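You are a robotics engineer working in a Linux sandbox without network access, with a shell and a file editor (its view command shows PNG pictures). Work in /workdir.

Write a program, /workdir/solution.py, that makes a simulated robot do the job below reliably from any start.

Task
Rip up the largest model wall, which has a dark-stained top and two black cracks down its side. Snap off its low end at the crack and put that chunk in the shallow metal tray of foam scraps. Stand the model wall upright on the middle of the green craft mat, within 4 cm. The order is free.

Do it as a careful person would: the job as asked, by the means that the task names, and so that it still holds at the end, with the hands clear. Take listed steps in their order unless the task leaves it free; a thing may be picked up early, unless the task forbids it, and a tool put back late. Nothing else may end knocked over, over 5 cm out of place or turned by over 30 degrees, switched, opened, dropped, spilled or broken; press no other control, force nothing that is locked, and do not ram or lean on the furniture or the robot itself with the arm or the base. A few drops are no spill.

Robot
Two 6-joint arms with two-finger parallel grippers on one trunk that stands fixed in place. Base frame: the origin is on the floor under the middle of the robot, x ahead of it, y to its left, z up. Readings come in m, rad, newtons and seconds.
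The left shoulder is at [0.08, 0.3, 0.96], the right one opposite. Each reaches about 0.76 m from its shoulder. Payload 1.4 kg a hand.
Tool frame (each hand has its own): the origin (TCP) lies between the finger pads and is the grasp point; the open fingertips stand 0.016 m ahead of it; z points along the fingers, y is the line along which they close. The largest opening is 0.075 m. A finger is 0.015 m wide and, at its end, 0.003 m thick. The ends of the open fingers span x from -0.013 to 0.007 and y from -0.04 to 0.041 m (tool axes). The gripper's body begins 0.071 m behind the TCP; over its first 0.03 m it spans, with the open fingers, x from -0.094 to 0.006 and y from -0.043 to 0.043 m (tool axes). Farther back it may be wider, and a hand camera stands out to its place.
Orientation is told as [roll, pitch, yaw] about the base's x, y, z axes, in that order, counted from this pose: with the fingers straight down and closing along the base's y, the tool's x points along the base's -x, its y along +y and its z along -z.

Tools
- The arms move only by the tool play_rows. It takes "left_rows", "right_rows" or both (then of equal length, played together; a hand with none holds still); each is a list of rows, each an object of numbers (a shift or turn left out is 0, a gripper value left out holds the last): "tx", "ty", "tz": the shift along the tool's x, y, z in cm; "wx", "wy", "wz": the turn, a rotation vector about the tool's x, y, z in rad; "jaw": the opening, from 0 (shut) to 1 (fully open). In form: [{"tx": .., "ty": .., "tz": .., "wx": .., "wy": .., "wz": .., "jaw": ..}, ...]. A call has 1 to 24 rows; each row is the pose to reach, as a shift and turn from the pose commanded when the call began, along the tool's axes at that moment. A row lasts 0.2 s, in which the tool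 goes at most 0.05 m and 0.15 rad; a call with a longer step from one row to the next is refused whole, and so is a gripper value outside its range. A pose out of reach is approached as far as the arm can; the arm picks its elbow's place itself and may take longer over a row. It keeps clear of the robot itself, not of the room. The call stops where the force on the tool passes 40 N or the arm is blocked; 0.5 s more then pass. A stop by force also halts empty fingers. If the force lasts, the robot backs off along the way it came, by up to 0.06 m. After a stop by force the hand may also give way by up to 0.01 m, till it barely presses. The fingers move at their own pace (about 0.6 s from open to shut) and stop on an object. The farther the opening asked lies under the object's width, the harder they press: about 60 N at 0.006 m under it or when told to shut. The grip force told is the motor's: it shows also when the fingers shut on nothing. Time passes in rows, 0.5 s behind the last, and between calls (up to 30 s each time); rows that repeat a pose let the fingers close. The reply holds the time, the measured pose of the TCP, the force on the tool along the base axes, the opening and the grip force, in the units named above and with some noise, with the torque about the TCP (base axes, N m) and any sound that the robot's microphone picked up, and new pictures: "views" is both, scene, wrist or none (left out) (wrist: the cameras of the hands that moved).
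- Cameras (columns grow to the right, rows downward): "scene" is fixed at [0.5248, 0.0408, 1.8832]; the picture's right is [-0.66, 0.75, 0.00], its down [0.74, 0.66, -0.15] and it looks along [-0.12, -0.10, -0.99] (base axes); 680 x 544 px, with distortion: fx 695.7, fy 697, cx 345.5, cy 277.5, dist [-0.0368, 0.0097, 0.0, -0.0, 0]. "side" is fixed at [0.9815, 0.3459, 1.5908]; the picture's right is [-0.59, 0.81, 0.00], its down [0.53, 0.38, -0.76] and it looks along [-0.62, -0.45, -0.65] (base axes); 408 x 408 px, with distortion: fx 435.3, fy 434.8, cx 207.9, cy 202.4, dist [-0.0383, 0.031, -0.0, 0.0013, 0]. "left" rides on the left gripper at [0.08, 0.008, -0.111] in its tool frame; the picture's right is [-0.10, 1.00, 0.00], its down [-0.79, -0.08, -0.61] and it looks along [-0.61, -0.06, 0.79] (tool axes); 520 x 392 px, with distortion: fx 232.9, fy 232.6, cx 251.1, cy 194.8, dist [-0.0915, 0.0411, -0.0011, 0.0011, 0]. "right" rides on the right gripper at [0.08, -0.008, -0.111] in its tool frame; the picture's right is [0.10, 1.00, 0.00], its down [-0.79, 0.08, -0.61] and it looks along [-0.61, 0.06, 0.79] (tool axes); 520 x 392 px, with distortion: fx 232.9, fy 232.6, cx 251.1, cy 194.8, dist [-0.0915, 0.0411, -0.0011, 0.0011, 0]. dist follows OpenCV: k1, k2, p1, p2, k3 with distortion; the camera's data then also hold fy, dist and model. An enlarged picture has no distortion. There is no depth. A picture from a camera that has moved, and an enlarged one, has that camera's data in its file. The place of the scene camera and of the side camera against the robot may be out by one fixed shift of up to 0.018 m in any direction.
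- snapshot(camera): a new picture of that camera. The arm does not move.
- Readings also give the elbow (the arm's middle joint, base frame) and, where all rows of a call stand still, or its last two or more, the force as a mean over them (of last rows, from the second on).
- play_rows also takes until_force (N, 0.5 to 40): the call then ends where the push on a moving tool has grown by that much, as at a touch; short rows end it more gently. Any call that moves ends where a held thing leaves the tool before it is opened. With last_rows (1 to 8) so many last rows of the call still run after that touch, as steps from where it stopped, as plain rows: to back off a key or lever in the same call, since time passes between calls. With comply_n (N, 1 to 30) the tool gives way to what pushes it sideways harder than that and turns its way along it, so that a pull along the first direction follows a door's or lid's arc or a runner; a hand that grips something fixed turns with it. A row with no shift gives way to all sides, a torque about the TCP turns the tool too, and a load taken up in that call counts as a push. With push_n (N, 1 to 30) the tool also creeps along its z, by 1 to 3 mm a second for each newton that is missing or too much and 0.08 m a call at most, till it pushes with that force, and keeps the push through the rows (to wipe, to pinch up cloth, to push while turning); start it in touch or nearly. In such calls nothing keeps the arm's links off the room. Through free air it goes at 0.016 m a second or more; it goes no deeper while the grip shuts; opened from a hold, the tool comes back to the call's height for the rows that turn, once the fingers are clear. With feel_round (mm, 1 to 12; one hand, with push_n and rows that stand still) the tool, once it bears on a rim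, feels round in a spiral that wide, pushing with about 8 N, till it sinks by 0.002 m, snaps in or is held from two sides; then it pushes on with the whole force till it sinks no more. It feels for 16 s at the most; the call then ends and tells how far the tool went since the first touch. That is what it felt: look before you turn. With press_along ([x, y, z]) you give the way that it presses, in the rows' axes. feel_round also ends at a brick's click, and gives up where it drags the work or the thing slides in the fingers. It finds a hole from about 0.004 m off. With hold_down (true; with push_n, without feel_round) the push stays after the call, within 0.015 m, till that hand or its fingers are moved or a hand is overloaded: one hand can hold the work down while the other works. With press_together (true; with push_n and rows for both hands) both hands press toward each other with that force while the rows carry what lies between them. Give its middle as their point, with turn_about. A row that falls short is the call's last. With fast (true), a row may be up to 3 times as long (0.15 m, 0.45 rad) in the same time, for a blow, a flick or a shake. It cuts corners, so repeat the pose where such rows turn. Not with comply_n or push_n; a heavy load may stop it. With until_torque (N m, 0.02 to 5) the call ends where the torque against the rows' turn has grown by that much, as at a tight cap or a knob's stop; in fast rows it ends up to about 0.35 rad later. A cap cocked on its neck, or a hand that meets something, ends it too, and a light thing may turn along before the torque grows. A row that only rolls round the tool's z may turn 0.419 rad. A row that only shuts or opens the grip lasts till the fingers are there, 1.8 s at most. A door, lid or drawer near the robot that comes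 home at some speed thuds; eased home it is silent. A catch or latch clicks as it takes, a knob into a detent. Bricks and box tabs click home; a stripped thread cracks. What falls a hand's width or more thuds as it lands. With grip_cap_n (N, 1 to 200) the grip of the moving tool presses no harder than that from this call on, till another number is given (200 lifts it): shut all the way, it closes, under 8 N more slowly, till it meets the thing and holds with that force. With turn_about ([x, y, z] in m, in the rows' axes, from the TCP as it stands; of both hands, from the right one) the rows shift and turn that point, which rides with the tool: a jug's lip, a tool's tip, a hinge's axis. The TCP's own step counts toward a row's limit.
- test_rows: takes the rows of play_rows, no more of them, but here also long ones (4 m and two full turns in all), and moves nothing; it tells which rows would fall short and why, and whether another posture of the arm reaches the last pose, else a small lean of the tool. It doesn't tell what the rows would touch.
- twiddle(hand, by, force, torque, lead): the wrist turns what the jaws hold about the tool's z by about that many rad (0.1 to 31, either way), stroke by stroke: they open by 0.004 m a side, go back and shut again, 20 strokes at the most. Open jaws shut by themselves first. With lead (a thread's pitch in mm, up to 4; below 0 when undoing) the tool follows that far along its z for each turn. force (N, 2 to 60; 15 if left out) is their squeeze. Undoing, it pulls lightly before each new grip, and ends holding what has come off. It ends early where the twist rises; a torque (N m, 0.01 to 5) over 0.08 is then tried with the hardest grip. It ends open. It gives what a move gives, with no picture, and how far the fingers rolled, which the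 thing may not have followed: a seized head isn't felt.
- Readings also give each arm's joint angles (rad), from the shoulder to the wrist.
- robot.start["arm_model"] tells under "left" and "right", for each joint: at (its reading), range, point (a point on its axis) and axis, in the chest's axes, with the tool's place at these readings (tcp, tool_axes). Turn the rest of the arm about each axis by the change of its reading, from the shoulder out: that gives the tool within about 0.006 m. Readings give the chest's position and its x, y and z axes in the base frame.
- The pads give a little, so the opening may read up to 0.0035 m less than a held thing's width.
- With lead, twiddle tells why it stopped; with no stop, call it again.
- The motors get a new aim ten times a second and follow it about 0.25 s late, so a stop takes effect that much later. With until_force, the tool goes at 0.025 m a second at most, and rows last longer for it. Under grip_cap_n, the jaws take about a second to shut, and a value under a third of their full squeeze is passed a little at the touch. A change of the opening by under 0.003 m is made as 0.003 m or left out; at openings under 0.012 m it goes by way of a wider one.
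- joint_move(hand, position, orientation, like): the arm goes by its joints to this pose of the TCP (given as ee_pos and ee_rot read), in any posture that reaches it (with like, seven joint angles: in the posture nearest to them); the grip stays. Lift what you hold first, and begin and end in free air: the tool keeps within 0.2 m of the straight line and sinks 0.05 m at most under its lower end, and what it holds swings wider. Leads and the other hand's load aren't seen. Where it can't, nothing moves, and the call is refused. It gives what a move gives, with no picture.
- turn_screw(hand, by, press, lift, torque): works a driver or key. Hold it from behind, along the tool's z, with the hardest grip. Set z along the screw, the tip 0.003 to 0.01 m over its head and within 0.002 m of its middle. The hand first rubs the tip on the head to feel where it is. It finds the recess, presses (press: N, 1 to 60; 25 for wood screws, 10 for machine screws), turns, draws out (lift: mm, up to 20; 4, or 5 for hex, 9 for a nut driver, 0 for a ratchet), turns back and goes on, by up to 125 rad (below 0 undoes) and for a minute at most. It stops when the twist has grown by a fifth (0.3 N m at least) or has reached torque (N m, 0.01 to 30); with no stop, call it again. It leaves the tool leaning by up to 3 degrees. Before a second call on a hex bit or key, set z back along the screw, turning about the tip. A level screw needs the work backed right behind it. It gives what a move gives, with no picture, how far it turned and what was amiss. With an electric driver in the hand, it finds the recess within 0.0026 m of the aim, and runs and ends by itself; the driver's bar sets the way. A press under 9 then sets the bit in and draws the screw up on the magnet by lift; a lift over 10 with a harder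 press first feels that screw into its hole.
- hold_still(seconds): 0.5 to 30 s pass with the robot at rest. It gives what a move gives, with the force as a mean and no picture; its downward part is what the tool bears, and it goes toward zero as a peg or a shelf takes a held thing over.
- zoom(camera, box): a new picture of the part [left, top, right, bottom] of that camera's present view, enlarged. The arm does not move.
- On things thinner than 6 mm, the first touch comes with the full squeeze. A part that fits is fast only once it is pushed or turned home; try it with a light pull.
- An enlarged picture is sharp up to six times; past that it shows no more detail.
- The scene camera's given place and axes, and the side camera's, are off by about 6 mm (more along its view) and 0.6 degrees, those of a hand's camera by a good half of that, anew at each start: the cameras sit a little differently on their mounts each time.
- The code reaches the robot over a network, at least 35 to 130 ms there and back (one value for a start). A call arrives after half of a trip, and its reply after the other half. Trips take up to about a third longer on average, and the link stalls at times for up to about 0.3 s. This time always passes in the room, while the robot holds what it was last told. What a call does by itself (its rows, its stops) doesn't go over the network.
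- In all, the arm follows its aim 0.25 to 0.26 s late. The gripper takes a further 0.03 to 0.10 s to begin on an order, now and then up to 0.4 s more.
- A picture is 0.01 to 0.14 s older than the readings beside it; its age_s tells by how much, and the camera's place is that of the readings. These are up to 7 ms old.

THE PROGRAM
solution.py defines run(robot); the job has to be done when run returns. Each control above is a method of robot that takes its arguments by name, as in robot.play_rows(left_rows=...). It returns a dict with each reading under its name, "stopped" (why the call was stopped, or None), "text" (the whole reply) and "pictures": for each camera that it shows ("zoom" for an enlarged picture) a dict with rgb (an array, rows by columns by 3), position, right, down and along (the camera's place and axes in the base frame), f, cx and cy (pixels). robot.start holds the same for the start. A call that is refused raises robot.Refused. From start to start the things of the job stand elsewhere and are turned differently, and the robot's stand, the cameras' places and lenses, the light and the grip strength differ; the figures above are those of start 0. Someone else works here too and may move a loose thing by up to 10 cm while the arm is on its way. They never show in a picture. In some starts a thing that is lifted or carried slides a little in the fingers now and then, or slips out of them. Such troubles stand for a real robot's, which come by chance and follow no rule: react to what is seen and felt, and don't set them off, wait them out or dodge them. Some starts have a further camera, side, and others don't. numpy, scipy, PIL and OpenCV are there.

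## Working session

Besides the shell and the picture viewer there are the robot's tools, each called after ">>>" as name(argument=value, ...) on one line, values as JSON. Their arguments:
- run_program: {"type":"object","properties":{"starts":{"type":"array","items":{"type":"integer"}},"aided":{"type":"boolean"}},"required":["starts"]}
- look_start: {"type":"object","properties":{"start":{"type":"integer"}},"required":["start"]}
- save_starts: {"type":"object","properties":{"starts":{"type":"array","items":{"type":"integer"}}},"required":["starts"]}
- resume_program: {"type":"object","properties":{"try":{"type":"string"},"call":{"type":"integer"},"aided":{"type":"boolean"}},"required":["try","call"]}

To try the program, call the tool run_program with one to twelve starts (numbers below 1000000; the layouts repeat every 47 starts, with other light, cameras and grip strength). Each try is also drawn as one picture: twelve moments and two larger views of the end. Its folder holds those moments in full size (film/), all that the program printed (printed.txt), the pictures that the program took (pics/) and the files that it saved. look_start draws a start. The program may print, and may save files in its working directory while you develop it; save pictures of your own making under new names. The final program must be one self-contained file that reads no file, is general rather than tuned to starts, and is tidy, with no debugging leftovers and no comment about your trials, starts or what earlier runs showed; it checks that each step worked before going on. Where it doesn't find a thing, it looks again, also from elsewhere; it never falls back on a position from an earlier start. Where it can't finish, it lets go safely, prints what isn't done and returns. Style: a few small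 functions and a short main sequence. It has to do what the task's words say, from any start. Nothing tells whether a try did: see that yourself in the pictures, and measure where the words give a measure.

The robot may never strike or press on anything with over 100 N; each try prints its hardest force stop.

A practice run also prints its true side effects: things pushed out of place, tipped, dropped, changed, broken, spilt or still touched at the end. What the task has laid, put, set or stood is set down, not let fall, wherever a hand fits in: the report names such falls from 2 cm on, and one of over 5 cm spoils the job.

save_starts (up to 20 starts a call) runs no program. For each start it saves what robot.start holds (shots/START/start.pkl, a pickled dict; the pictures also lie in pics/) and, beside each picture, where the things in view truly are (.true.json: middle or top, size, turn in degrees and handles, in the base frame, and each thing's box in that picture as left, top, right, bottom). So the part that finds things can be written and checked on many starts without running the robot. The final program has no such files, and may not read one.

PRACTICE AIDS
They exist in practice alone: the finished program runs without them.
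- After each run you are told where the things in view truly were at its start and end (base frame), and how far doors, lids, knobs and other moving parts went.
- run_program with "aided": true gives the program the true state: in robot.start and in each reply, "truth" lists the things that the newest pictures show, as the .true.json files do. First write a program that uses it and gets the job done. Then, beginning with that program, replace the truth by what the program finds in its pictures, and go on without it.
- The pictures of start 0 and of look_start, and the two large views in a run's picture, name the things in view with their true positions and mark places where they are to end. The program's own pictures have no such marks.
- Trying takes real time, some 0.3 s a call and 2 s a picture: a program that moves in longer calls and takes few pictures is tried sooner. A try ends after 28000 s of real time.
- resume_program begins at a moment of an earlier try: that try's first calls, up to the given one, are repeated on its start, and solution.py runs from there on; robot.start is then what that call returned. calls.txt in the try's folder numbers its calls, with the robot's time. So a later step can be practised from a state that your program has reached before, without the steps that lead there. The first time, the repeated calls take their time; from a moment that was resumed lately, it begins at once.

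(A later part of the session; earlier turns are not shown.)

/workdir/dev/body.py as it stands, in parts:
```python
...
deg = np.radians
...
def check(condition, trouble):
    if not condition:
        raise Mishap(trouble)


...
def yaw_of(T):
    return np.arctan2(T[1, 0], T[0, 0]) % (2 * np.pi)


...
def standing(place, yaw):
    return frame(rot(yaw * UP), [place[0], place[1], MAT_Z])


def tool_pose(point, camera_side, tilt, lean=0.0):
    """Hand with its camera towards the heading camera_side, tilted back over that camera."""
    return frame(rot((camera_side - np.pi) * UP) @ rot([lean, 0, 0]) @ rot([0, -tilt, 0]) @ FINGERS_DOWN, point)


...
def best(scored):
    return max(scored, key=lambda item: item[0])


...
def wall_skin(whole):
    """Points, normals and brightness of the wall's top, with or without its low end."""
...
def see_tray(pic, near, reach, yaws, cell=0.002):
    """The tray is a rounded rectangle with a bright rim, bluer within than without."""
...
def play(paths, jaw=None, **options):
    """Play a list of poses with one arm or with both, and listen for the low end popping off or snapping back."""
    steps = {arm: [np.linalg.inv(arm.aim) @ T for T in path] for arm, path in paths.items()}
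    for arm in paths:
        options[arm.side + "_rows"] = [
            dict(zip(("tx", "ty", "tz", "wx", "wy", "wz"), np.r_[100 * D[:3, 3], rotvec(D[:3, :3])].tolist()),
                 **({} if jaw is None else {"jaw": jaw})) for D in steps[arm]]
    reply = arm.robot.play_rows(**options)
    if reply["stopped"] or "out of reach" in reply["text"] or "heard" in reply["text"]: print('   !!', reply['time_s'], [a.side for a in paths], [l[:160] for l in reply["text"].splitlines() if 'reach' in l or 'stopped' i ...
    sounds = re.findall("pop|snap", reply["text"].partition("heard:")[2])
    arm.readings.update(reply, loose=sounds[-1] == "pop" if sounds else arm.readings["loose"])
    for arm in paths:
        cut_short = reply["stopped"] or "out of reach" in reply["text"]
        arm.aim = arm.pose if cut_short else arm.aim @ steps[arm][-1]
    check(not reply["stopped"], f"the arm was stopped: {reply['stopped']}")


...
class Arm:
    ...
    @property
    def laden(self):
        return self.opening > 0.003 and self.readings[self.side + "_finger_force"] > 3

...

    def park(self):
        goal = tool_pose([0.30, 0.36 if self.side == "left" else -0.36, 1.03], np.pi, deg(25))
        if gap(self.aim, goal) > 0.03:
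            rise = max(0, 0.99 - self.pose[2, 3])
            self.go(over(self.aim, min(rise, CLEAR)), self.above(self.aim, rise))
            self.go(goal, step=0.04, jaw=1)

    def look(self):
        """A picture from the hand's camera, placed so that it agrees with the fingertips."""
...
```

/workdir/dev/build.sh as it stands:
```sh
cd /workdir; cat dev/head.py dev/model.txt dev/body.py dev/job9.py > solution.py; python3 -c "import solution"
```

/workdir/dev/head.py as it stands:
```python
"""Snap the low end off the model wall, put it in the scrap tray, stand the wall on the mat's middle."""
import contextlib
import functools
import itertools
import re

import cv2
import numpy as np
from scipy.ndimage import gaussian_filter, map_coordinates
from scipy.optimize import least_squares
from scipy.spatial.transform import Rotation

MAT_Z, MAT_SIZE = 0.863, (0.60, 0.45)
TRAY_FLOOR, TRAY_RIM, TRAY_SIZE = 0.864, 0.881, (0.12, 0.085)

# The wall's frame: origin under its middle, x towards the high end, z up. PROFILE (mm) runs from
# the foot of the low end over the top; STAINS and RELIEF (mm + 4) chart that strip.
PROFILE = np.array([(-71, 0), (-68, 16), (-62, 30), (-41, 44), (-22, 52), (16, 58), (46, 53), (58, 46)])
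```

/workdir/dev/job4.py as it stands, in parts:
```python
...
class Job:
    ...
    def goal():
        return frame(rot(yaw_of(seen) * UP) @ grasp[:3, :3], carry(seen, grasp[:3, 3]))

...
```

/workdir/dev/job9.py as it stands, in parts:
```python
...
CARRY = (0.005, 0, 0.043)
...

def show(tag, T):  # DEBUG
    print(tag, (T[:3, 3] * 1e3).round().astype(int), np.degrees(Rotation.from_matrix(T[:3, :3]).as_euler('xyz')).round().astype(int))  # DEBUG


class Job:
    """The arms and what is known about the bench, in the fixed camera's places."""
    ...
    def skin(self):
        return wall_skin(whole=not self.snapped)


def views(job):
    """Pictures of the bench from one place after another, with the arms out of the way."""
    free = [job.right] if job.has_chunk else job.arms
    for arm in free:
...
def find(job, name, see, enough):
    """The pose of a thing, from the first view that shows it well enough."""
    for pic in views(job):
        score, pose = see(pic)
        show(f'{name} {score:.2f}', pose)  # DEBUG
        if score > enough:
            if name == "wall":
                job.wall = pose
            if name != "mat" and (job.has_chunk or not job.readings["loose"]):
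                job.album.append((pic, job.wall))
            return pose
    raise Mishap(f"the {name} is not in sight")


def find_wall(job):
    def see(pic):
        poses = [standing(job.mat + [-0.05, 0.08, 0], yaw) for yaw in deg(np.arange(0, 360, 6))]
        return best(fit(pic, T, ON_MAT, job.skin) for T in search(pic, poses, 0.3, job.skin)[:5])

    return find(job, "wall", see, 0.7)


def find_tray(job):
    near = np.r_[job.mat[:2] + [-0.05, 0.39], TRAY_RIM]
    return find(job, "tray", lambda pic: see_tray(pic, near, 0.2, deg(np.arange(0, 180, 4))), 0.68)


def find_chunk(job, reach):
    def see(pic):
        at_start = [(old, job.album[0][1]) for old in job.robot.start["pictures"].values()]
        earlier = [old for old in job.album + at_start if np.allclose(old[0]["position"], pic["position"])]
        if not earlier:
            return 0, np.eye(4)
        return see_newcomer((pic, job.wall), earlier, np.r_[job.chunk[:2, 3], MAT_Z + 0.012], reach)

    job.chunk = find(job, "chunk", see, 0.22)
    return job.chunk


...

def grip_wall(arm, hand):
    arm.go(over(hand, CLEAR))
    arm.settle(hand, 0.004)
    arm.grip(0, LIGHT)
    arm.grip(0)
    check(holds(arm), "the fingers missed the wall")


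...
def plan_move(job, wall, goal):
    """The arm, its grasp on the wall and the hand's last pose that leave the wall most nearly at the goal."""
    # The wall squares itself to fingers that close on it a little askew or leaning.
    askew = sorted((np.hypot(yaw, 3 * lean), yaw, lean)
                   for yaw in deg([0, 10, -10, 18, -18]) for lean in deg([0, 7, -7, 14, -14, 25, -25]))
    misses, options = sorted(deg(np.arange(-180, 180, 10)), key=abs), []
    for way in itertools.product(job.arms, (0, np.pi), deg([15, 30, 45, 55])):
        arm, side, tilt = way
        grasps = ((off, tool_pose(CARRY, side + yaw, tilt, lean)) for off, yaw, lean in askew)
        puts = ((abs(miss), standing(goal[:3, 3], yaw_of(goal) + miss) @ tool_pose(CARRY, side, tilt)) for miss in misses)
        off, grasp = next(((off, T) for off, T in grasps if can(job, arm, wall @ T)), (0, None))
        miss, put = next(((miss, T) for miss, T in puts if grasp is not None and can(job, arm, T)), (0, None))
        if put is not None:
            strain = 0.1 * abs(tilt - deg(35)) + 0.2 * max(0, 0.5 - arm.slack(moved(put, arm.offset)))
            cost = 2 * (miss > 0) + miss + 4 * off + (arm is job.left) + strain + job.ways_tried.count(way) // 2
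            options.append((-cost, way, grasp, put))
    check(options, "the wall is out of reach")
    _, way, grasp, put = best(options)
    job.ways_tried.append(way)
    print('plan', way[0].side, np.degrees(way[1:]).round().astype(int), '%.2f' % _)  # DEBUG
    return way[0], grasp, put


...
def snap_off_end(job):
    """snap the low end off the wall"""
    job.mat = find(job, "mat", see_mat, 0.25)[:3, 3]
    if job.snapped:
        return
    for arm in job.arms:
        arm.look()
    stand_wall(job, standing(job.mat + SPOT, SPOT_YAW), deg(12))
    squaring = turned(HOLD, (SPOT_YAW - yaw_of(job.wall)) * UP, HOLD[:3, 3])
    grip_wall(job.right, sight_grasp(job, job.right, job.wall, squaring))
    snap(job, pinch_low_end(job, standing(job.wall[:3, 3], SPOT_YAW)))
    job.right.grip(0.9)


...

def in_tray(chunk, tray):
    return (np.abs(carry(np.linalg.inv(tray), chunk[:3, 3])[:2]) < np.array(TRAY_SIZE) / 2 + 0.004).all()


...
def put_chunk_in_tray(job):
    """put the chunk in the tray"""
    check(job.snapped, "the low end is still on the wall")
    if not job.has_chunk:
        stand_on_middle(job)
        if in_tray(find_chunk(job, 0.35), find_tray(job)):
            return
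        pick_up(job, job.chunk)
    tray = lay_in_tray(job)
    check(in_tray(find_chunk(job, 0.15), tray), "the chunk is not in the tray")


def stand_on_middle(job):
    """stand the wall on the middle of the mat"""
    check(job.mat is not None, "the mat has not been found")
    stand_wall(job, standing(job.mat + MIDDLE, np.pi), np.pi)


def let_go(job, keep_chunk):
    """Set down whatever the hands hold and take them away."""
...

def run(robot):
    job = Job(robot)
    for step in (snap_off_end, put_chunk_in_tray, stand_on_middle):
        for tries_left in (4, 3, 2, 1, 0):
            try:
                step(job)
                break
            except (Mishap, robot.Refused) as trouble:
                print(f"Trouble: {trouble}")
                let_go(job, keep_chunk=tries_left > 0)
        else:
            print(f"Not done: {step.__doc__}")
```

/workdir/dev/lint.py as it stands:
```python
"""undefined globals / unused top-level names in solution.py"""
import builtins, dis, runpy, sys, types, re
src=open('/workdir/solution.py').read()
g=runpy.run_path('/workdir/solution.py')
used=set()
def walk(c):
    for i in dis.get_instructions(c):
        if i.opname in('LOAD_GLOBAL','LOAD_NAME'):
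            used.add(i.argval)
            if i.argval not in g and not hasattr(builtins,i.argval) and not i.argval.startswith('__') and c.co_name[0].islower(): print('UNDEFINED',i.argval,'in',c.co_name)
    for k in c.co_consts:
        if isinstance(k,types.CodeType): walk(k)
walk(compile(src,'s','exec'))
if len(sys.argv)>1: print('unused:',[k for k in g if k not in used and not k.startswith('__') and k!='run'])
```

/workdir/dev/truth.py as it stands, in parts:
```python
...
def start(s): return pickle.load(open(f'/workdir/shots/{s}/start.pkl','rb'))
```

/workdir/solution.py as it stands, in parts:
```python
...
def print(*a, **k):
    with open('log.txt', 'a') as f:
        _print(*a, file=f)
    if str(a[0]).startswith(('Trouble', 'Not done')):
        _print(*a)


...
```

>>> run_program(starts=[121,122,123,124])

```text
start 121: the program ran to its end; ended at 232 s after 173 calls; force stops 0; side effects: none; picture: runs/070_start121/film.png
truly, at the start (base frame, m): cracked wall end middle [0.596, -0.051, 0.88], turned -110.0 degrees; scrap tray middle [0.469, 0.24, 0.871], turned 13.0 degrees; model wall middle [0.574, -0.111, 0.895], turned -110.0 degrees; middle of the craft mat top [0.562, -0.154, 0.863], turned 90.0 degrees; dryer heat switch middle [0.481, -0.324, 0.902], slid to 0.01 (shut 0.0, open 0.02); dryer speed switch middle [0.487, -0.376, 0.91], slid to 0.0 (shut 0.0, open 0.02); foam offcut middle [0.432, 0.242, 0.869], turned -77.0 degrees; black paint bottle middle [0.4, 0.35, 0.909], turned 65.0 degrees; foam offcut middle [0.444, 0.214, 0.869], turned -77.0 degrees; lid middle [0.4, 0.35, 0.953], turned 65.0 degrees; hair dryer middle [0.537, -0.369, 0.9], turned 6.0 degrees; red paint brush middle [0.359, -0.132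, 0.867], turned 91.0 degrees; white paint bottle middle [0.408, 0.408, 0.909], turned 77.0 degrees; lid middle [0.408, 0.408, 0.953], turned 77.0 degrees; foam offcut middle [0.51, 0.238, 0.869], turned -77.0 degrees; craft mat middle [0.562, -0.154, 0.861], turned 90.0 degrees
truly, at the end (base frame, m): cracked wall end middle [0.454, 0.233, 0.881], turned -79.0 degrees; scrap tray middle [0.469, 0.24, 0.871], turned 13.0 degrees; model wall middle [0.557, -0.147, 0.895], turned -180.0 degrees; middle of the craft mat top [0.562, -0.154, 0.863], turned 90.0 degrees; lid middle [0.4, 0.35, 0.953], turned 65.0 degrees; lid middle [0.408, 0.408, 0.953], turned 77.0 degrees; black paint bottle middle [0.4, 0.35, 0.909], turned 65.0 degrees; lid middle [0.4, 0.466, 0.953], turned 89.0 degrees; white paint bottle middle [0.408, 0.408, 0.909], turned 77.0 degrees; grey paint bottle middle [0.4, 0.466, 0.909], turned 89.0 degrees; lid middle [0.408, 0.524, 0.953], turned 101.0 degrees; dryer speed switch middle [0.487, -0.376, 0.91], slid to 0.0 (shut 0.0, open 0.02); dryer heat switch middle [0.481, -0.324, 0.902], slid to 0.01 (shut 0.0, open 0.02); umber paint bottle middle [0.408, 0.524, 0.909], turned 101.0 degrees; foam offcut middle [0.431, 0.244, 0.869], turned -77.0 degrees; foam offcut middle [0.441, 0.213, 0.869], turned -74.0 degrees
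truly, parts that move: dryer heat switch slides from 0 (shut) to 20 (open) mm: 10 at the start, 10 to 10 on the way, 10 at the end; dryer speed switch slides from 0 (shut) to 20 (open) mm: 0 at the start, 0 to 0 on the way, 0 at the end
Trouble: the wall is not where it was
Trouble: practice drop
Trouble: the wall is not where it was

start 122: the program ran to its end; ended at 155 s after 118 calls; force stops 0; side effects: none; picture: runs/070_start122/film.png
truly, at the start (base frame, m): cracked wall end middle [0.447, -0.078, 0.88], turned -80.0 degrees; scrap tray middle [0.443, 0.142, 0.871], turned -76.0 degrees; model wall middle [0.458, -0.141, 0.895], turned -80.0 degrees; middle of the craft mat top [0.612, -0.254, 0.863], turned 90.0 degrees; red paint brush middle [0.409, -0.232, 0.867], turned 91.0 degrees; white paint bottle middle [0.458, 0.308, 0.909], turned 77.0 degrees; black paint bottle middle [0.45, 0.25, 0.909], turned 65.0 degrees; grey paint bottle middle [0.45, 0.366, 0.909], turned 89.0 degrees; lid middle [0.458, 0.308, 0.953], turned 77.0 degrees; lid middle [0.45, 0.25, 0.953], turned 65.0 degrees; lid middle [0.45, 0.366, 0.953], turned 89.0 degrees; foam offcut middle [0.416, 0.166, 0.869], turned -166.0 degrees; foam offcut middle [0.444, 0.179, 0.869], turned -165.0 degrees; umber paint bottle middle [0.458, 0.424, 0.909], turned 101.0 degrees; lid middle [0.458, 0.424, 0.953], turned 101.0 degrees; ochre paint bottle middle [0.45, 0.482, 0.909], turned 113.0 degrees
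truly, at the end (base frame, m): cracked wall end middle [0.435, 0.152, 0.887], turned -144.0 degrees; scrap tray middle [0.441, 0.14, 0.871], turned -75.0 degrees; model wall middle [0.603, -0.248, 0.895], turned -178.0 degrees; middle of the craft mat top [0.612, -0.254, 0.863], turned 90.0 degrees; lid middle [0.45, 0.366, 0.953], turned 89.0 degrees; lid middle [0.458, 0.308, 0.953], turned 77.0 degrees; lid middle [0.458, 0.424, 0.953], turned 101.0 degrees; grey paint bottle middle [0.45, 0.366, 0.909], turned 89.0 degrees; lid middle [0.45, 0.25, 0.953], turned 65.0 degrees; lid middle [0.45, 0.482, 0.953], turned 113.0 degrees; white paint bottle middle [0.458, 0.308, 0.909], turned 77.0 degrees; umber paint bottle middle [0.458, 0.424, 0.909], turned 101.0 degrees; black paint bottle middle [0.45, 0.25, 0.909], turned 65.0 degrees; red paint brush middle [0.409, -0.232, 0.867], turned 91.0 degrees; ochre paint bottle middle [0.45, 0.482, 0.909], turned 113.0 degrees; dryer heat switch middle [0.531, -0.424, 0.902], slid to 0.01 (shut 0.0, open 0.02)
truly, parts that move: dryer heat switch slides from 0 (shut) to 20 (open) mm: 10 at the start, 10 to 10 on the way, 10 at the end; dryer speed switch slides from 0 (shut) to 20 (open) mm: 0 at the start, 0 to 0 on the way, 0 at the end
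Trouble: practice drop

start 123: the program ran to its end; ended at 263 s after 196 calls; force stops 0; side effects: none; picture: runs/070_start123/film.png
truly, at the start (base frame, m): cracked wall end middle [0.563, -0.07, 0.88], turned -169.0 degrees; scrap tray middle [0.456, 0.246, 0.871], turned 172.0 degrees; model wall middle [0.5, -0.081, 0.895], turned -169.0 degrees; middle of the craft mat top [0.562, -0.154, 0.863], turned 90.0 degrees; foam offcut middle [0.418, 0.262, 0.869], turned 82.0 degrees; black paint bottle middle [0.4, 0.35, 0.909], turned 65.0 degrees; lid middle [0.4, 0.35, 0.953], turned 65.0 degrees; hair dryer middle [0.537, -0.369, 0.9], turned 6.0 degrees; red paint brush middle [0.359, -0.132, 0.867], turned 91.0 degrees; foam offcut middle [0.489, 0.261, 0.869], turned 82.0 degrees; foam offcut middle [0.49, 0.231, 0.869], turned 82.0 degrees; white paint bottle middle [0.408, 0.408, 0.909], turned 77.0 degrees; lid middle [0.408, 0.408, 0.953], turned 77.0 degrees; long palette middle [0.443, 0.084, 0.864], turned 90.0 degrees; craft mat middle [0.562, -0.154, 0.861], turned 90.0 degrees; grey paint bottle middle [0.4, 0.466, 0.909], turned 89.0 degrees
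truly, at the end (base frame, m): cracked wall end middle [0.438, 0.25, 0.881], turned -99.0 degrees; scrap tray middle [0.456, 0.246, 0.871], turned 172.0 degrees; model wall middle [0.559, -0.151, 0.895], turned -176.0 degrees; middle of the craft mat top [0.562, -0.154, 0.863], turned 90.0 degrees; lid middle [0.4, 0.35, 0.953], turned 65.0 degrees; lid middle [0.408, 0.408, 0.953], turned 77.0 degrees; black paint bottle middle [0.4, 0.35, 0.909], turned 65.0 degrees; lid middle [0.4, 0.466, 0.953], turned 89.0 degrees; white paint bottle middle [0.408, 0.408, 0.909], turned 77.0 degrees; grey paint bottle middle [0.4, 0.466, 0.909], turned 89.0 degrees; lid middle [0.408, 0.524, 0.953], turned 101.0 degrees; foam offcut middle [0.416, 0.265, 0.869], turned 78.0 degrees; dryer speed switch middle [0.487, -0.376, 0.91], slid to 0.0 (shut 0.0, open 0.02); dryer heat switch middle [0.481, -0.324, 0.902], slid to 0.01 (shut 0.0, open 0.02); umber paint bottle middle [0.408, 0.524, 0.909], turned 101.0 degrees; lid middle [0.4, 0.582, 0.953], turned 113.0 degrees
truly, parts that move: dryer speed switch slides from 0 (shut) to 20 (open) mm: 0 at the start, 0 to 0 on the way, 0 at the end; dryer heat switch slides from 0 (shut) to 20 (open) mm: 10 at the start, 10 to 10 on the way, 10 at the end
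Trouble: the arm was stopped: stopped in row 1 (left hand): the held thing left the tool; the commanded pose is now the measured one
Trouble: practice drop

start 124: the program ran to its end; ended at 195 s after 151 calls; force stops 0; side effects: none; picture: runs/070_start124/film.png
truly, at the start (base frame, m): cracked wall end middle [0.551, -0.052, 0.88], turned -99.0 degrees; scrap tray middle [0.512, 0.236, 0.871], turned 7.0 degrees; model wall middle [0.542, -0.115, 0.895], turned -99.0 degrees; middle of the craft mat top [0.562, -0.154, 0.863], turned 90.0 degrees; foam offcut middle [0.476, 0.241, 0.869], turned -83.0 degrees; foam offcut middle [0.38, 0.132, 0.861], turned 140.0 degrees; foam offcut middle [0.485, 0.213, 0.869], turned -83.0 degrees; black paint bottle middle [0.4, 0.35, 0.909], turned 65.0 degrees; lid middle [0.4, 0.35, 0.953], turned 65.0 degrees; long palette middle [0.443, 0.084, 0.864], turned 90.0 degrees; foam offcut middle [0.553, 0.23, 0.869], turned -83.0 degrees; hair dryer middle [0.537, -0.369, 0.9], turned 6.0 degrees; red paint brush middle [0.359, -0.132, 0.867], turned 91.0 degrees; white paint bottle middle [0.408, 0.408, 0.909], turned 77.0 degrees; lid middle [0.408, 0.408, 0.953], turned 77.0 degrees; small model wall middle [0.52, 0.38, 0.889], turned -84.0 degrees
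truly, at the end (base frame, m): cracked wall end middle [0.499, 0.233, 0.881], turned -78.0 degrees; scrap tray middle [0.512, 0.236, 0.871], turned 7.0 degrees; model wall middle [0.565, -0.142, 0.895], turned 178.0 degrees; middle of the craft mat top [0.562, -0.154, 0.863], turned 90.0 degrees; lid middle [0.4, 0.35, 0.953], turned 65.0 degrees; lid middle [0.408, 0.408, 0.953], turned 77.0 degrees; black paint bottle middle [0.4, 0.35, 0.909], turned 65.0 degrees; lid middle [0.4, 0.466, 0.953], turned 89.0 degrees; white paint bottle middle [0.408, 0.408, 0.909], turned 77.0 degrees; grey paint bottle middle [0.4, 0.466, 0.909], turned 89.0 degrees; dryer speed switch middle [0.487, -0.376, 0.91], slid to 0.0 (shut 0.0, open 0.02); dryer heat switch middle [0.481, -0.324, 0.902], slid to 0.01 (shut 0.0, open 0.02); foam offcut middle [0.472, 0.241, 0.869], turned -81.0 degrees; small model wall middle [0.52, 0.38, 0.889], turned -84.0 degrees; hair dryer middle [0.537, -0.369, 0.9], turned 6.0 degrees; foam offcut middle [0.482, 0.212, 0.869], turned -78.0 degrees
truly, parts that move: dryer speed switch slides from 0 (shut) to 20 (open) mm: 0 at the start, 0 to 0 on the way, 0 at the end; dryer heat switch slides from 0 (shut) to 20 (open) mm: 10 at the start, 10 to 10 on the way, 10 at the end
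Trouble: practice drop
```

```bash
cd /workdir && grep -v "probe\|cal " runs/070_start121/log.txt | cut -c1-160; echo ------; grep -v "probe\|cal " runs/070_start123/log.txt | cut -c1-160 | head -60
```

```text
mat 0.53 [ 565 -150  863] [ 0  0 96]
wall 0.97 [ 581 -109  863] [   0    0 -109]
plan right [ 0 45] -0.02
  right eye 0.70 [ 567 -130  877] [  -1   -3 -108]
Trouble: the wall is not where it was
mat 0.53 [ 565 -150  863] [ 0  0 96]
wall 0.97 [ 581 -109  863] [   0    0 -109]
plan right [ 0 45] -0.02
  right eye 0.71 [ 552 -144  881] [  -9   -9 -104]
wall 0.97 [ 581 -109  863] [   0    0 -109]
  right eye 0.90 [581 -94 862] [   2    5 -109]
  right eye 0.86 [581 -98 862] [   3    4 -112]
   carried [ 2. -5. 36.]
   sink [-4 -2 -2 -1 -1] lag 7 6.3 11.3 61.3
wall 0.97 [435 -45 863] [  0   0 -85]
  right eye 0.92 [428 -39 864] [  2   2 -86]
  right eye 0.89 [428 -36 865] [  2   3 -86]
  left eye 0.88 [432 -57 875] [  2  -2 -88]
  left eye 0.83 [431 -56 877] [  3  -3 -88]
  left eye 0.84 [429 -57 877] [  2  -4 -88]
  left eye 0.81 [429 -59 878] [  3  -5 -88]
   !! 124.1 ['left', 'right'] ['heard: pop']
  lifted 13 rise 5
  drawn 35 0.0356
Trouble: practice drop
wall 0.97 [436 -44 863] [  0   0 -87]
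plan right [ 0 30] -0.01
  right eye 0.90 [428 -39 863] [  1   2 -88]
  right eye 0.34 [440 -51 867] [  4   0 -92]
  right eye 0.27 [438 -46 868] [  2   3 -90]
Trouble: the wall is not where it was
wall 0.97 [ 442 -104  863] [  0   0 -88]
plan right [ 0 30] -0.01
  right eye 0.91 [435 -95 861] [  1   3 -89]
  right eye 0.90 [435 -96 861] [  1   3 -89]
   carried [-3. -0. 44.]
   sink [-7 -4 -5 -5 -6 -4 -4 -4 -6 -3  0] lag 12 5.7 10.4 194.5
wall 0.98 [ 563 -145  863] [   0    0 -179]
chunk 0.52 [455  78 863] [ 0  0 -7]
tray 0.83 [475 242 881] [ 0  0 12]
hand [449  80 879] [180  15 170]
   sink [-3 -5 -6 -5 -6 -2  0] lag 15 7.6 0.1 211.9
  picked 0.0092
tray 0.85 [475 242 881] [ 0  0 12]
hand [457 239 888] [ 180   25 -170]
  tray eye 0.71 [471 235 887] [ 0  0 12]
   sink [-3 -6 -3 -8 -2  0] lag 11 5.8 51.9 227.6
chunk 0.66 [457 224 863] [0 0 3]
wall 0.98 [ 563 -145  863] [   0    0 -179]
------
mat 0.49 [ 560 -160  863] [ 0  0 96]
wall 0.98 [506 -91 863] [   0    0 -169]
plan right [ 0 30] -0.01
  right eye 0.92 [504 -81 864] [   0    0 -173]
  right eye 0.88 [503 -78 864] [   0    1 -173]
   carried [-2. -2. 42.]
   sink [-6 -2 -6 -4 -5 -4 -6 -4 -2 -1] lag 11 4.9 8.7 40.5
wall 0.97 [421 -56 863] [  0   0 -84]
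  right eye 0.91 [415 -43 858] [  2   0 -88]
  right eye 0.91 [415 -46 861] [  1  -1 -87]
  left eye 0.84 [417 -55 860] [  1   0 -87]
  left eye 0.85 [417 -55 862] [  1  -1 -87]
  left eye 0.82 [417 -57 863] [  1  -2 -87]
  left eye 0.81 [417 -59 864] [  1  -2 -87]
   !! 90.7 ['left'] ['stopped in row 1 (left hand): the held thing left the tool; the commanded pose is now the measured one']
Trouble: the arm was stopped: stopped in row 1 (left hand): the held thing left the tool; the commanded pose is now the measured one
   sink [0 0] lag 13 6.3 9.2 93.9
mat 0.48 [ 560 -160  863] [ 0  0 96]
wall 0.97 [422 -57 863] [  0   0 -86]
  right eye 0.92 [416 -43 857] [  1   0 -90]
  right eye 0.90 [416 -44 861] [  1  -1 -89]
  left eye 0.88 [418 -55 861] [  0   0 -90]
  left eye 0.84 [418 -54 862] [  1  -1 -89]
  left eye 0.81 [418 -56 863] [  1  -1 -89]
  left eye 0.82 [417 -58 864] [  1  -2 -89]
   !! 168.7 ['left', 'right'] ['heard: pop']
  lifted 17 rise 53
  drawn 36 0.0359
Trouble: practice drop
wall 0.98 [422 -56 863] [  0   0 -88]
plan right [ 0 30] -0.01
  right eye 0.92 [417 -44 858] [  0   0 -91]
  right eye 0.91 [417 -42 860] [  1   0 -91]
   carried [-3. -2. 47.]
   sink [ 0 -4 -4 -6 -5 -3 -7 -4 -3  0] lag 17 5.9 8.7 225.3
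wall 0.98 [ 565 -161  863] [   0    0 -176]
chunk 0.74 [438 101 863] [0 0 2]
tray 0.86 [462 236 881] [  0   0 172]
hand [432 101 879] [180  15 180]
   sink [-4 -4 -5 -2 -1] lag 13 6.9 0.1 241.3
  picked 0.0094
tray 0.84 [462 236 881] [  0   0 172]
hand [444 239 888] [180  25 170]
  tray eye 0.65 [457 249 882] [  0   0 172]
   sink [-4 -5 -2 -8 -2  0] lag 14 6.9 56.0 257.1
chunk 0.64 [442 236 863] [  0   0 -14]
wall 0.98 [ 565 -161  863] [   0    0 -176]
```

```bash
cd /workdir && cp dev/body.py dev/body_v6.py && cp dev/job9.py dev/job10.py && python3 - <<'E'
def edit(p,pairs):
    s=open(p).read()
    for a,b in pairs:
        assert s.count(a)==1,(a,s.count(a))
        s=s.replace(a,b)
    open(p,'w').write(s)
edit('dev/job10.py',[
('''

def show(tag, T):  # DEBUG
''','''
# DEBUG
# DEBUG
def show(tag, T):  # DEBUG
'''.replace('\n# DEBUG','# DEBUG',1) if False else '''
def show(tag, T):  # DEBUG
'''),
('''        return wall_skin(whole=not self.snapped)
''','''        return wall_skin(whole=not self.snapped)

    def keep(self, pic):
        if self.has_chunk or not self.readings["loose"]:
            self.album.append((pic, self.wall))
'''),
('''    """The pose of a thing, from the first view that shows it well enough."""
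''','''    """The pose of a thing, and the first view that shows it well enough."""
'''),
('''            if name == "wall":
                job.wall = pose
            if name != "mat" and (job.has_chunk or not job.readings["loose"]):
                job.album.append((pic, job.wall))
            return pose
''','''            return pose, pic
'''),
('''def find_wall(job):
''','''def find_mat(job):
    job.mat = find(job, "mat", see_mat, 0.25)[0][:3, 3]


def find_wall(job):
'''),
('''    return find(job, "wall", see, 0.7)
''','''    job.wall, pic = find(job, "wall", see, 0.7)
    job.keep(pic)
    return job.wall
'''),
('''    return find(job, "tray", lambda pic: see_tray(pic, near, 0.2, deg(np.arange(0, 180, 4))), 0.68)
''','''    tray, pic = find(job, "tray", lambda pic: see_tray(pic, near, 0.2, deg(np.arange(0, 180, 4))), 0.68)
    job.keep(pic)
    return tray
'''),
('''def find_chunk(job, reach):
''','''def find_chunk(job, reach):
    """The loose chunk's pose, within reach of where it left the fingers."""
'''),
('''    job.chunk = find(job, "chunk", see, 0.22)
''','''    job.chunk, _ = find(job, "chunk", see, 0.22)
'''),
('''    job.mat = find(job, "mat", see_mat, 0.25)[:3, 3]
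    if job.snapped:
''','''    find_mat(job)
    if job.snapped:
'''),
('''    for arm in job.arms:
        arm.look()
''','''    for arm in job.arms:
        arm.look()  # a further view of its fingertips
'''),
('''        puts = ((abs(miss), standing(goal[:3, 3], yaw_of(goal) + miss) @ tool_pose(CARRY, side, tilt)) for miss in misses)
''','''        square = tool_pose(CARRY, side, tilt)
        puts = ((abs(miss), standing(goal[:3, 3], yaw_of(goal) + miss) @ square) for miss in misses)
'''),
('''    _, way, grasp, put = best(options)
''','''    _, way, grasp, put = best(options)
'''),
('''def grip_wall(arm, hand):
''','''def grip_wall(arm, hand):
    """Come down round the wall and close on it, lightly first so that it squares itself."""
'''),
('''def in_tray(chunk, tray):
''','''def in_tray(chunk, tray):
'''),
('''    """snap the low end off the wall"""
''','''    """Bring the wall to where both hands reach it, hold it with the right and snap its low end off with the left."""
'''),
('''    """put the chunk in the tray"""
''','''    """Lay the chunk in the tray; one that has dropped is fetched once the wall is out of the way."""
'''),
('''    """stand the wall on the middle of the mat"""
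''',''),
])
s=open('dev/job10.py').read()
a=s.index('def run(robot):')
s=s[:a]+'''def attempt(job, step, wording):
    """Do a step, starting it afresh after a mishap."""
    for tries_left in (4, 3, 2, 1, 0):
        try:
            return step(job)
        except (Mishap, job.robot.Refused) as trouble:
            print(f"Trouble: {trouble}")
            let_go(job, keep_chunk=tries_left > 0)
    print(f"Not done: {wording}")


def run(robot):
    job = Job(robot)
    attempt(job, snap_off_end, "snapping the low end off the wall")
    attempt(job, put_chunk_in_tray, "putting the chunk in the tray")
    attempt(job, stand_on_middle, "standing the wall on the middle of the mat")
'''
open('dev/job10.py','w').write(s)
edit('dev/body.py',[
('''    steps = {arm: [np.linalg.inv(arm.aim) @ T for T in path] for arm, path in paths.items()}
''','''    robot, readings = next((arm.robot, arm.readings) for arm in paths)
    steps = {arm: [np.linalg.inv(arm.aim) @ T for T in path] for arm, path in paths.items()}
'''),
('''    reply = arm.robot.play_rows(**options)
''','''    reply = robot.play_rows(**options)
'''),
('''    arm.readings.update(reply, loose=sounds[-1] == "pop" if sounds else arm.readings["loose"])
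    for arm in paths:
        cut_short = reply["stopped"] or "out of reach" in reply["text"]
''','''    readings.update(reply, loose=sounds[-1] == "pop" if sounds else readings["loose"])
    cut_short = reply["stopped"] or "out of reach" in reply["text"]
    for arm in paths:
'''),
('''    check(not reply["stopped"], f"the arm was stopped: {reply['stopped']}")
''','''    check(not reply["stopped"], reply["stopped"])
'''),
('''    def laden(self):
''','''    def laden(self):
'''),
('''    def park(self):
''','''    def park(self):
        """Draw the open hand up and back, out of the cameras' view of the bench."""
'''),
])
E
sed -i 's/job9/job10/' dev/build.sh
cat > dev/final.sh <<'E'
cd /workdir; cat dev/head.py dev/model.txt dev/body.py dev/job10.py | grep -v '# DEBUG' > solution.py; python3 dev/lint.py x; awk 'length>120{print FILENAME": "FNR" too long"}' solution.py; wc -l solution.py
E
sh dev/final.sh; python3 -m pyflakes solution.py 2>&1 | head; python3 -m pycodestyle --max-line-length=120 solution.py 2>&1 | head; sed -n 14,52p solution.py | cut -c1-100; grep -n "^PINCH" -A6 solution.py
```

```text
unused: []
863 solution.py
python3.13: No module named pyflakes
python3.13: No module named pycodestyle
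TRAY_FLOOR, TRAY_RIM, TRAY_SIZE = 0.864, 0.881, (0.12, 0.085)

# The wall's frame: origin under its middle, x towards the high end, z up. PROFILE (mm) runs from
# the foot of the low end over the top; STAINS and RELIEF (mm + 4) chart that strip.
PROFILE = np.array([(-71, 0), (-68, 16), (-62, 30), (-41, 44), (-22, 52), (16, 58), (46, 53), (58, 4
STAINS = """
|+----+-:::..:.   :.                 =@- :--=-:..: ..:.:.-:.-   . :*%*-:::.::::::|
|+=----::::..:.   :-                 :#%.:-===-:::. .:--=+*=-.:::..**%*==-:....::|
|%=----:::. ...   ::           .   .=**@+--=+*+-...:..:-+*%+-====-:+*%%**+:.  ..:|
|%=----:::..... ..-.     ....  .   .+%*----=+%%+..:-:::=###+-===--:-+%**%#+=:: .:|
|+=---::::........:      .:.. .. .  -*- .-=+%%%=.:+*+==+@#%*==*+=--=%%**%*%%#%: .|
|=-----:::..:....::     .::.   .:-....  .--+%%%+:-%%%==+#%*+=++=+**%##%%%*%%##%+:|
|-------::..::::.:=     ...    :**::... ..:-++=::=###+=+*====%%%*%####%%#%*=%%*%=|
|-----::..:.-++: .=           .+%**+:::.  ....  .:%##%%%*-:*%%%%##**%%#@#*+=%%*%*|
|----:::..:-%#-: .-           +%*%*+-::+=....    .-%%##%+::+**++++==%%%##%*+*+==-|
|----:::.::-*@*:..:         .-#%-*==+-+**-=-:.    :+*%##%=-=::.....-*%###*%*+==-.|
|---::::::-=++=-:.+    ..:...%@+--==++%%%*==:.....:-=%%%%%==::.:::-:=**%#**%++=*=|
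|==-:::-==%#+=--.:*.  .-==-..*+::-=+==+%@#**-:=*+=...:*%#%*+-:-=*=::=***%+:=+-:+*|
|+=--:===+*++=-=-++::.:===:.....:--==+*#@###--*%%+...:--+++=:::*%*:+-*%%+-. :=.:=|
|-=-:-==-+==-==*##+==--=:.....::-=-:=%#@##%%=+%%%=. ..::---:-:.+**..-+++=: .::  :|
|==--========+**@@%++---....  .:---:-*###*=+-=+++=.  .----:.:: .:. .==++-  ...  :|
|*+---=-===-=%**@@+=+*-.....  .:-::-:*%+++--::::.    .----:..:.    .====:       :|
|%+---=-:---=##*%#-.::.......  ......+%=-::. ..       ...     .    .-::..      ..|
|*=--:==-:::=*+*+*: .  ......   .    :+-:...                       .:...       ..|
"""
RELIEF = """
|445666784014453678966653355|
|545555652012232231444324344|
|555554544202222231253322333|
|565443432223232332045441464|
|564333324567535565466554987|
|553323336899869998889856977|
"""
LOW_END_COLUMNS = 18
# Outline of a fingertip (tool frame, mm, y counted from the pad): from, to, way into the finger.
FINGERTIP = [((6, 0, 15.5), (-2, 0, 16), (0, 1, 0)), ((-3, -0.2, 15), (-25, 0.6, -6), (0, 1, 0)),
             ((7, 3.5, 14), (7, 6, 0), (0, -1, 0)), ((7.4, 0.8, 16.4), (7.4, 1.8, 16.4), (-0.7, 0, -
# The joints that move, and their stiffness (N m / rad).
JOINTS, STIFFNESS = [0, 1, 3, 4, 5, 6], np.array([80, 80, 80, 10, 10, 10])
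515:PINCH = tool_pose([-0.097, 0, 0.022], np.pi, deg(45))
516-
517-
518-
519-class Job:
520-    """The arms and what is known about the bench, in the fixed camera's places."""
521-
```

```bash
cd /workdir && python3 - <<'E'
p='dev/job10.py'; s=open(p).read()
s=s.replace('''deg(45))

def show(tag, T):''','''deg(45))
def show(tag, T):''')
open(p,'w').write(s)
E
sh dev/final.sh; grep -n "^PINCH" -A4 solution.py; python3 - <<'E'
import re
s=open('/workdir/solution.py').read()
print([s[:m.start()].count('\n') for m in re.finditer(r'\n\n\n\n',s)], re.findall(r'print\(.*',s), 'open(' in s)
E
cp solution.py dev/sol_071.py
```

```text
unused: []
862 solution.py
515:PINCH = tool_pose([-0.097, 0, 0.022], np.pi, deg(45))
516-
517-
518-class Job:
519-    """The arms and what is known about the bench, in the fixed camera's places."""
[] ['print(f"Trouble: {trouble}")', 'print(f"Not done: {wording}")'] False
```

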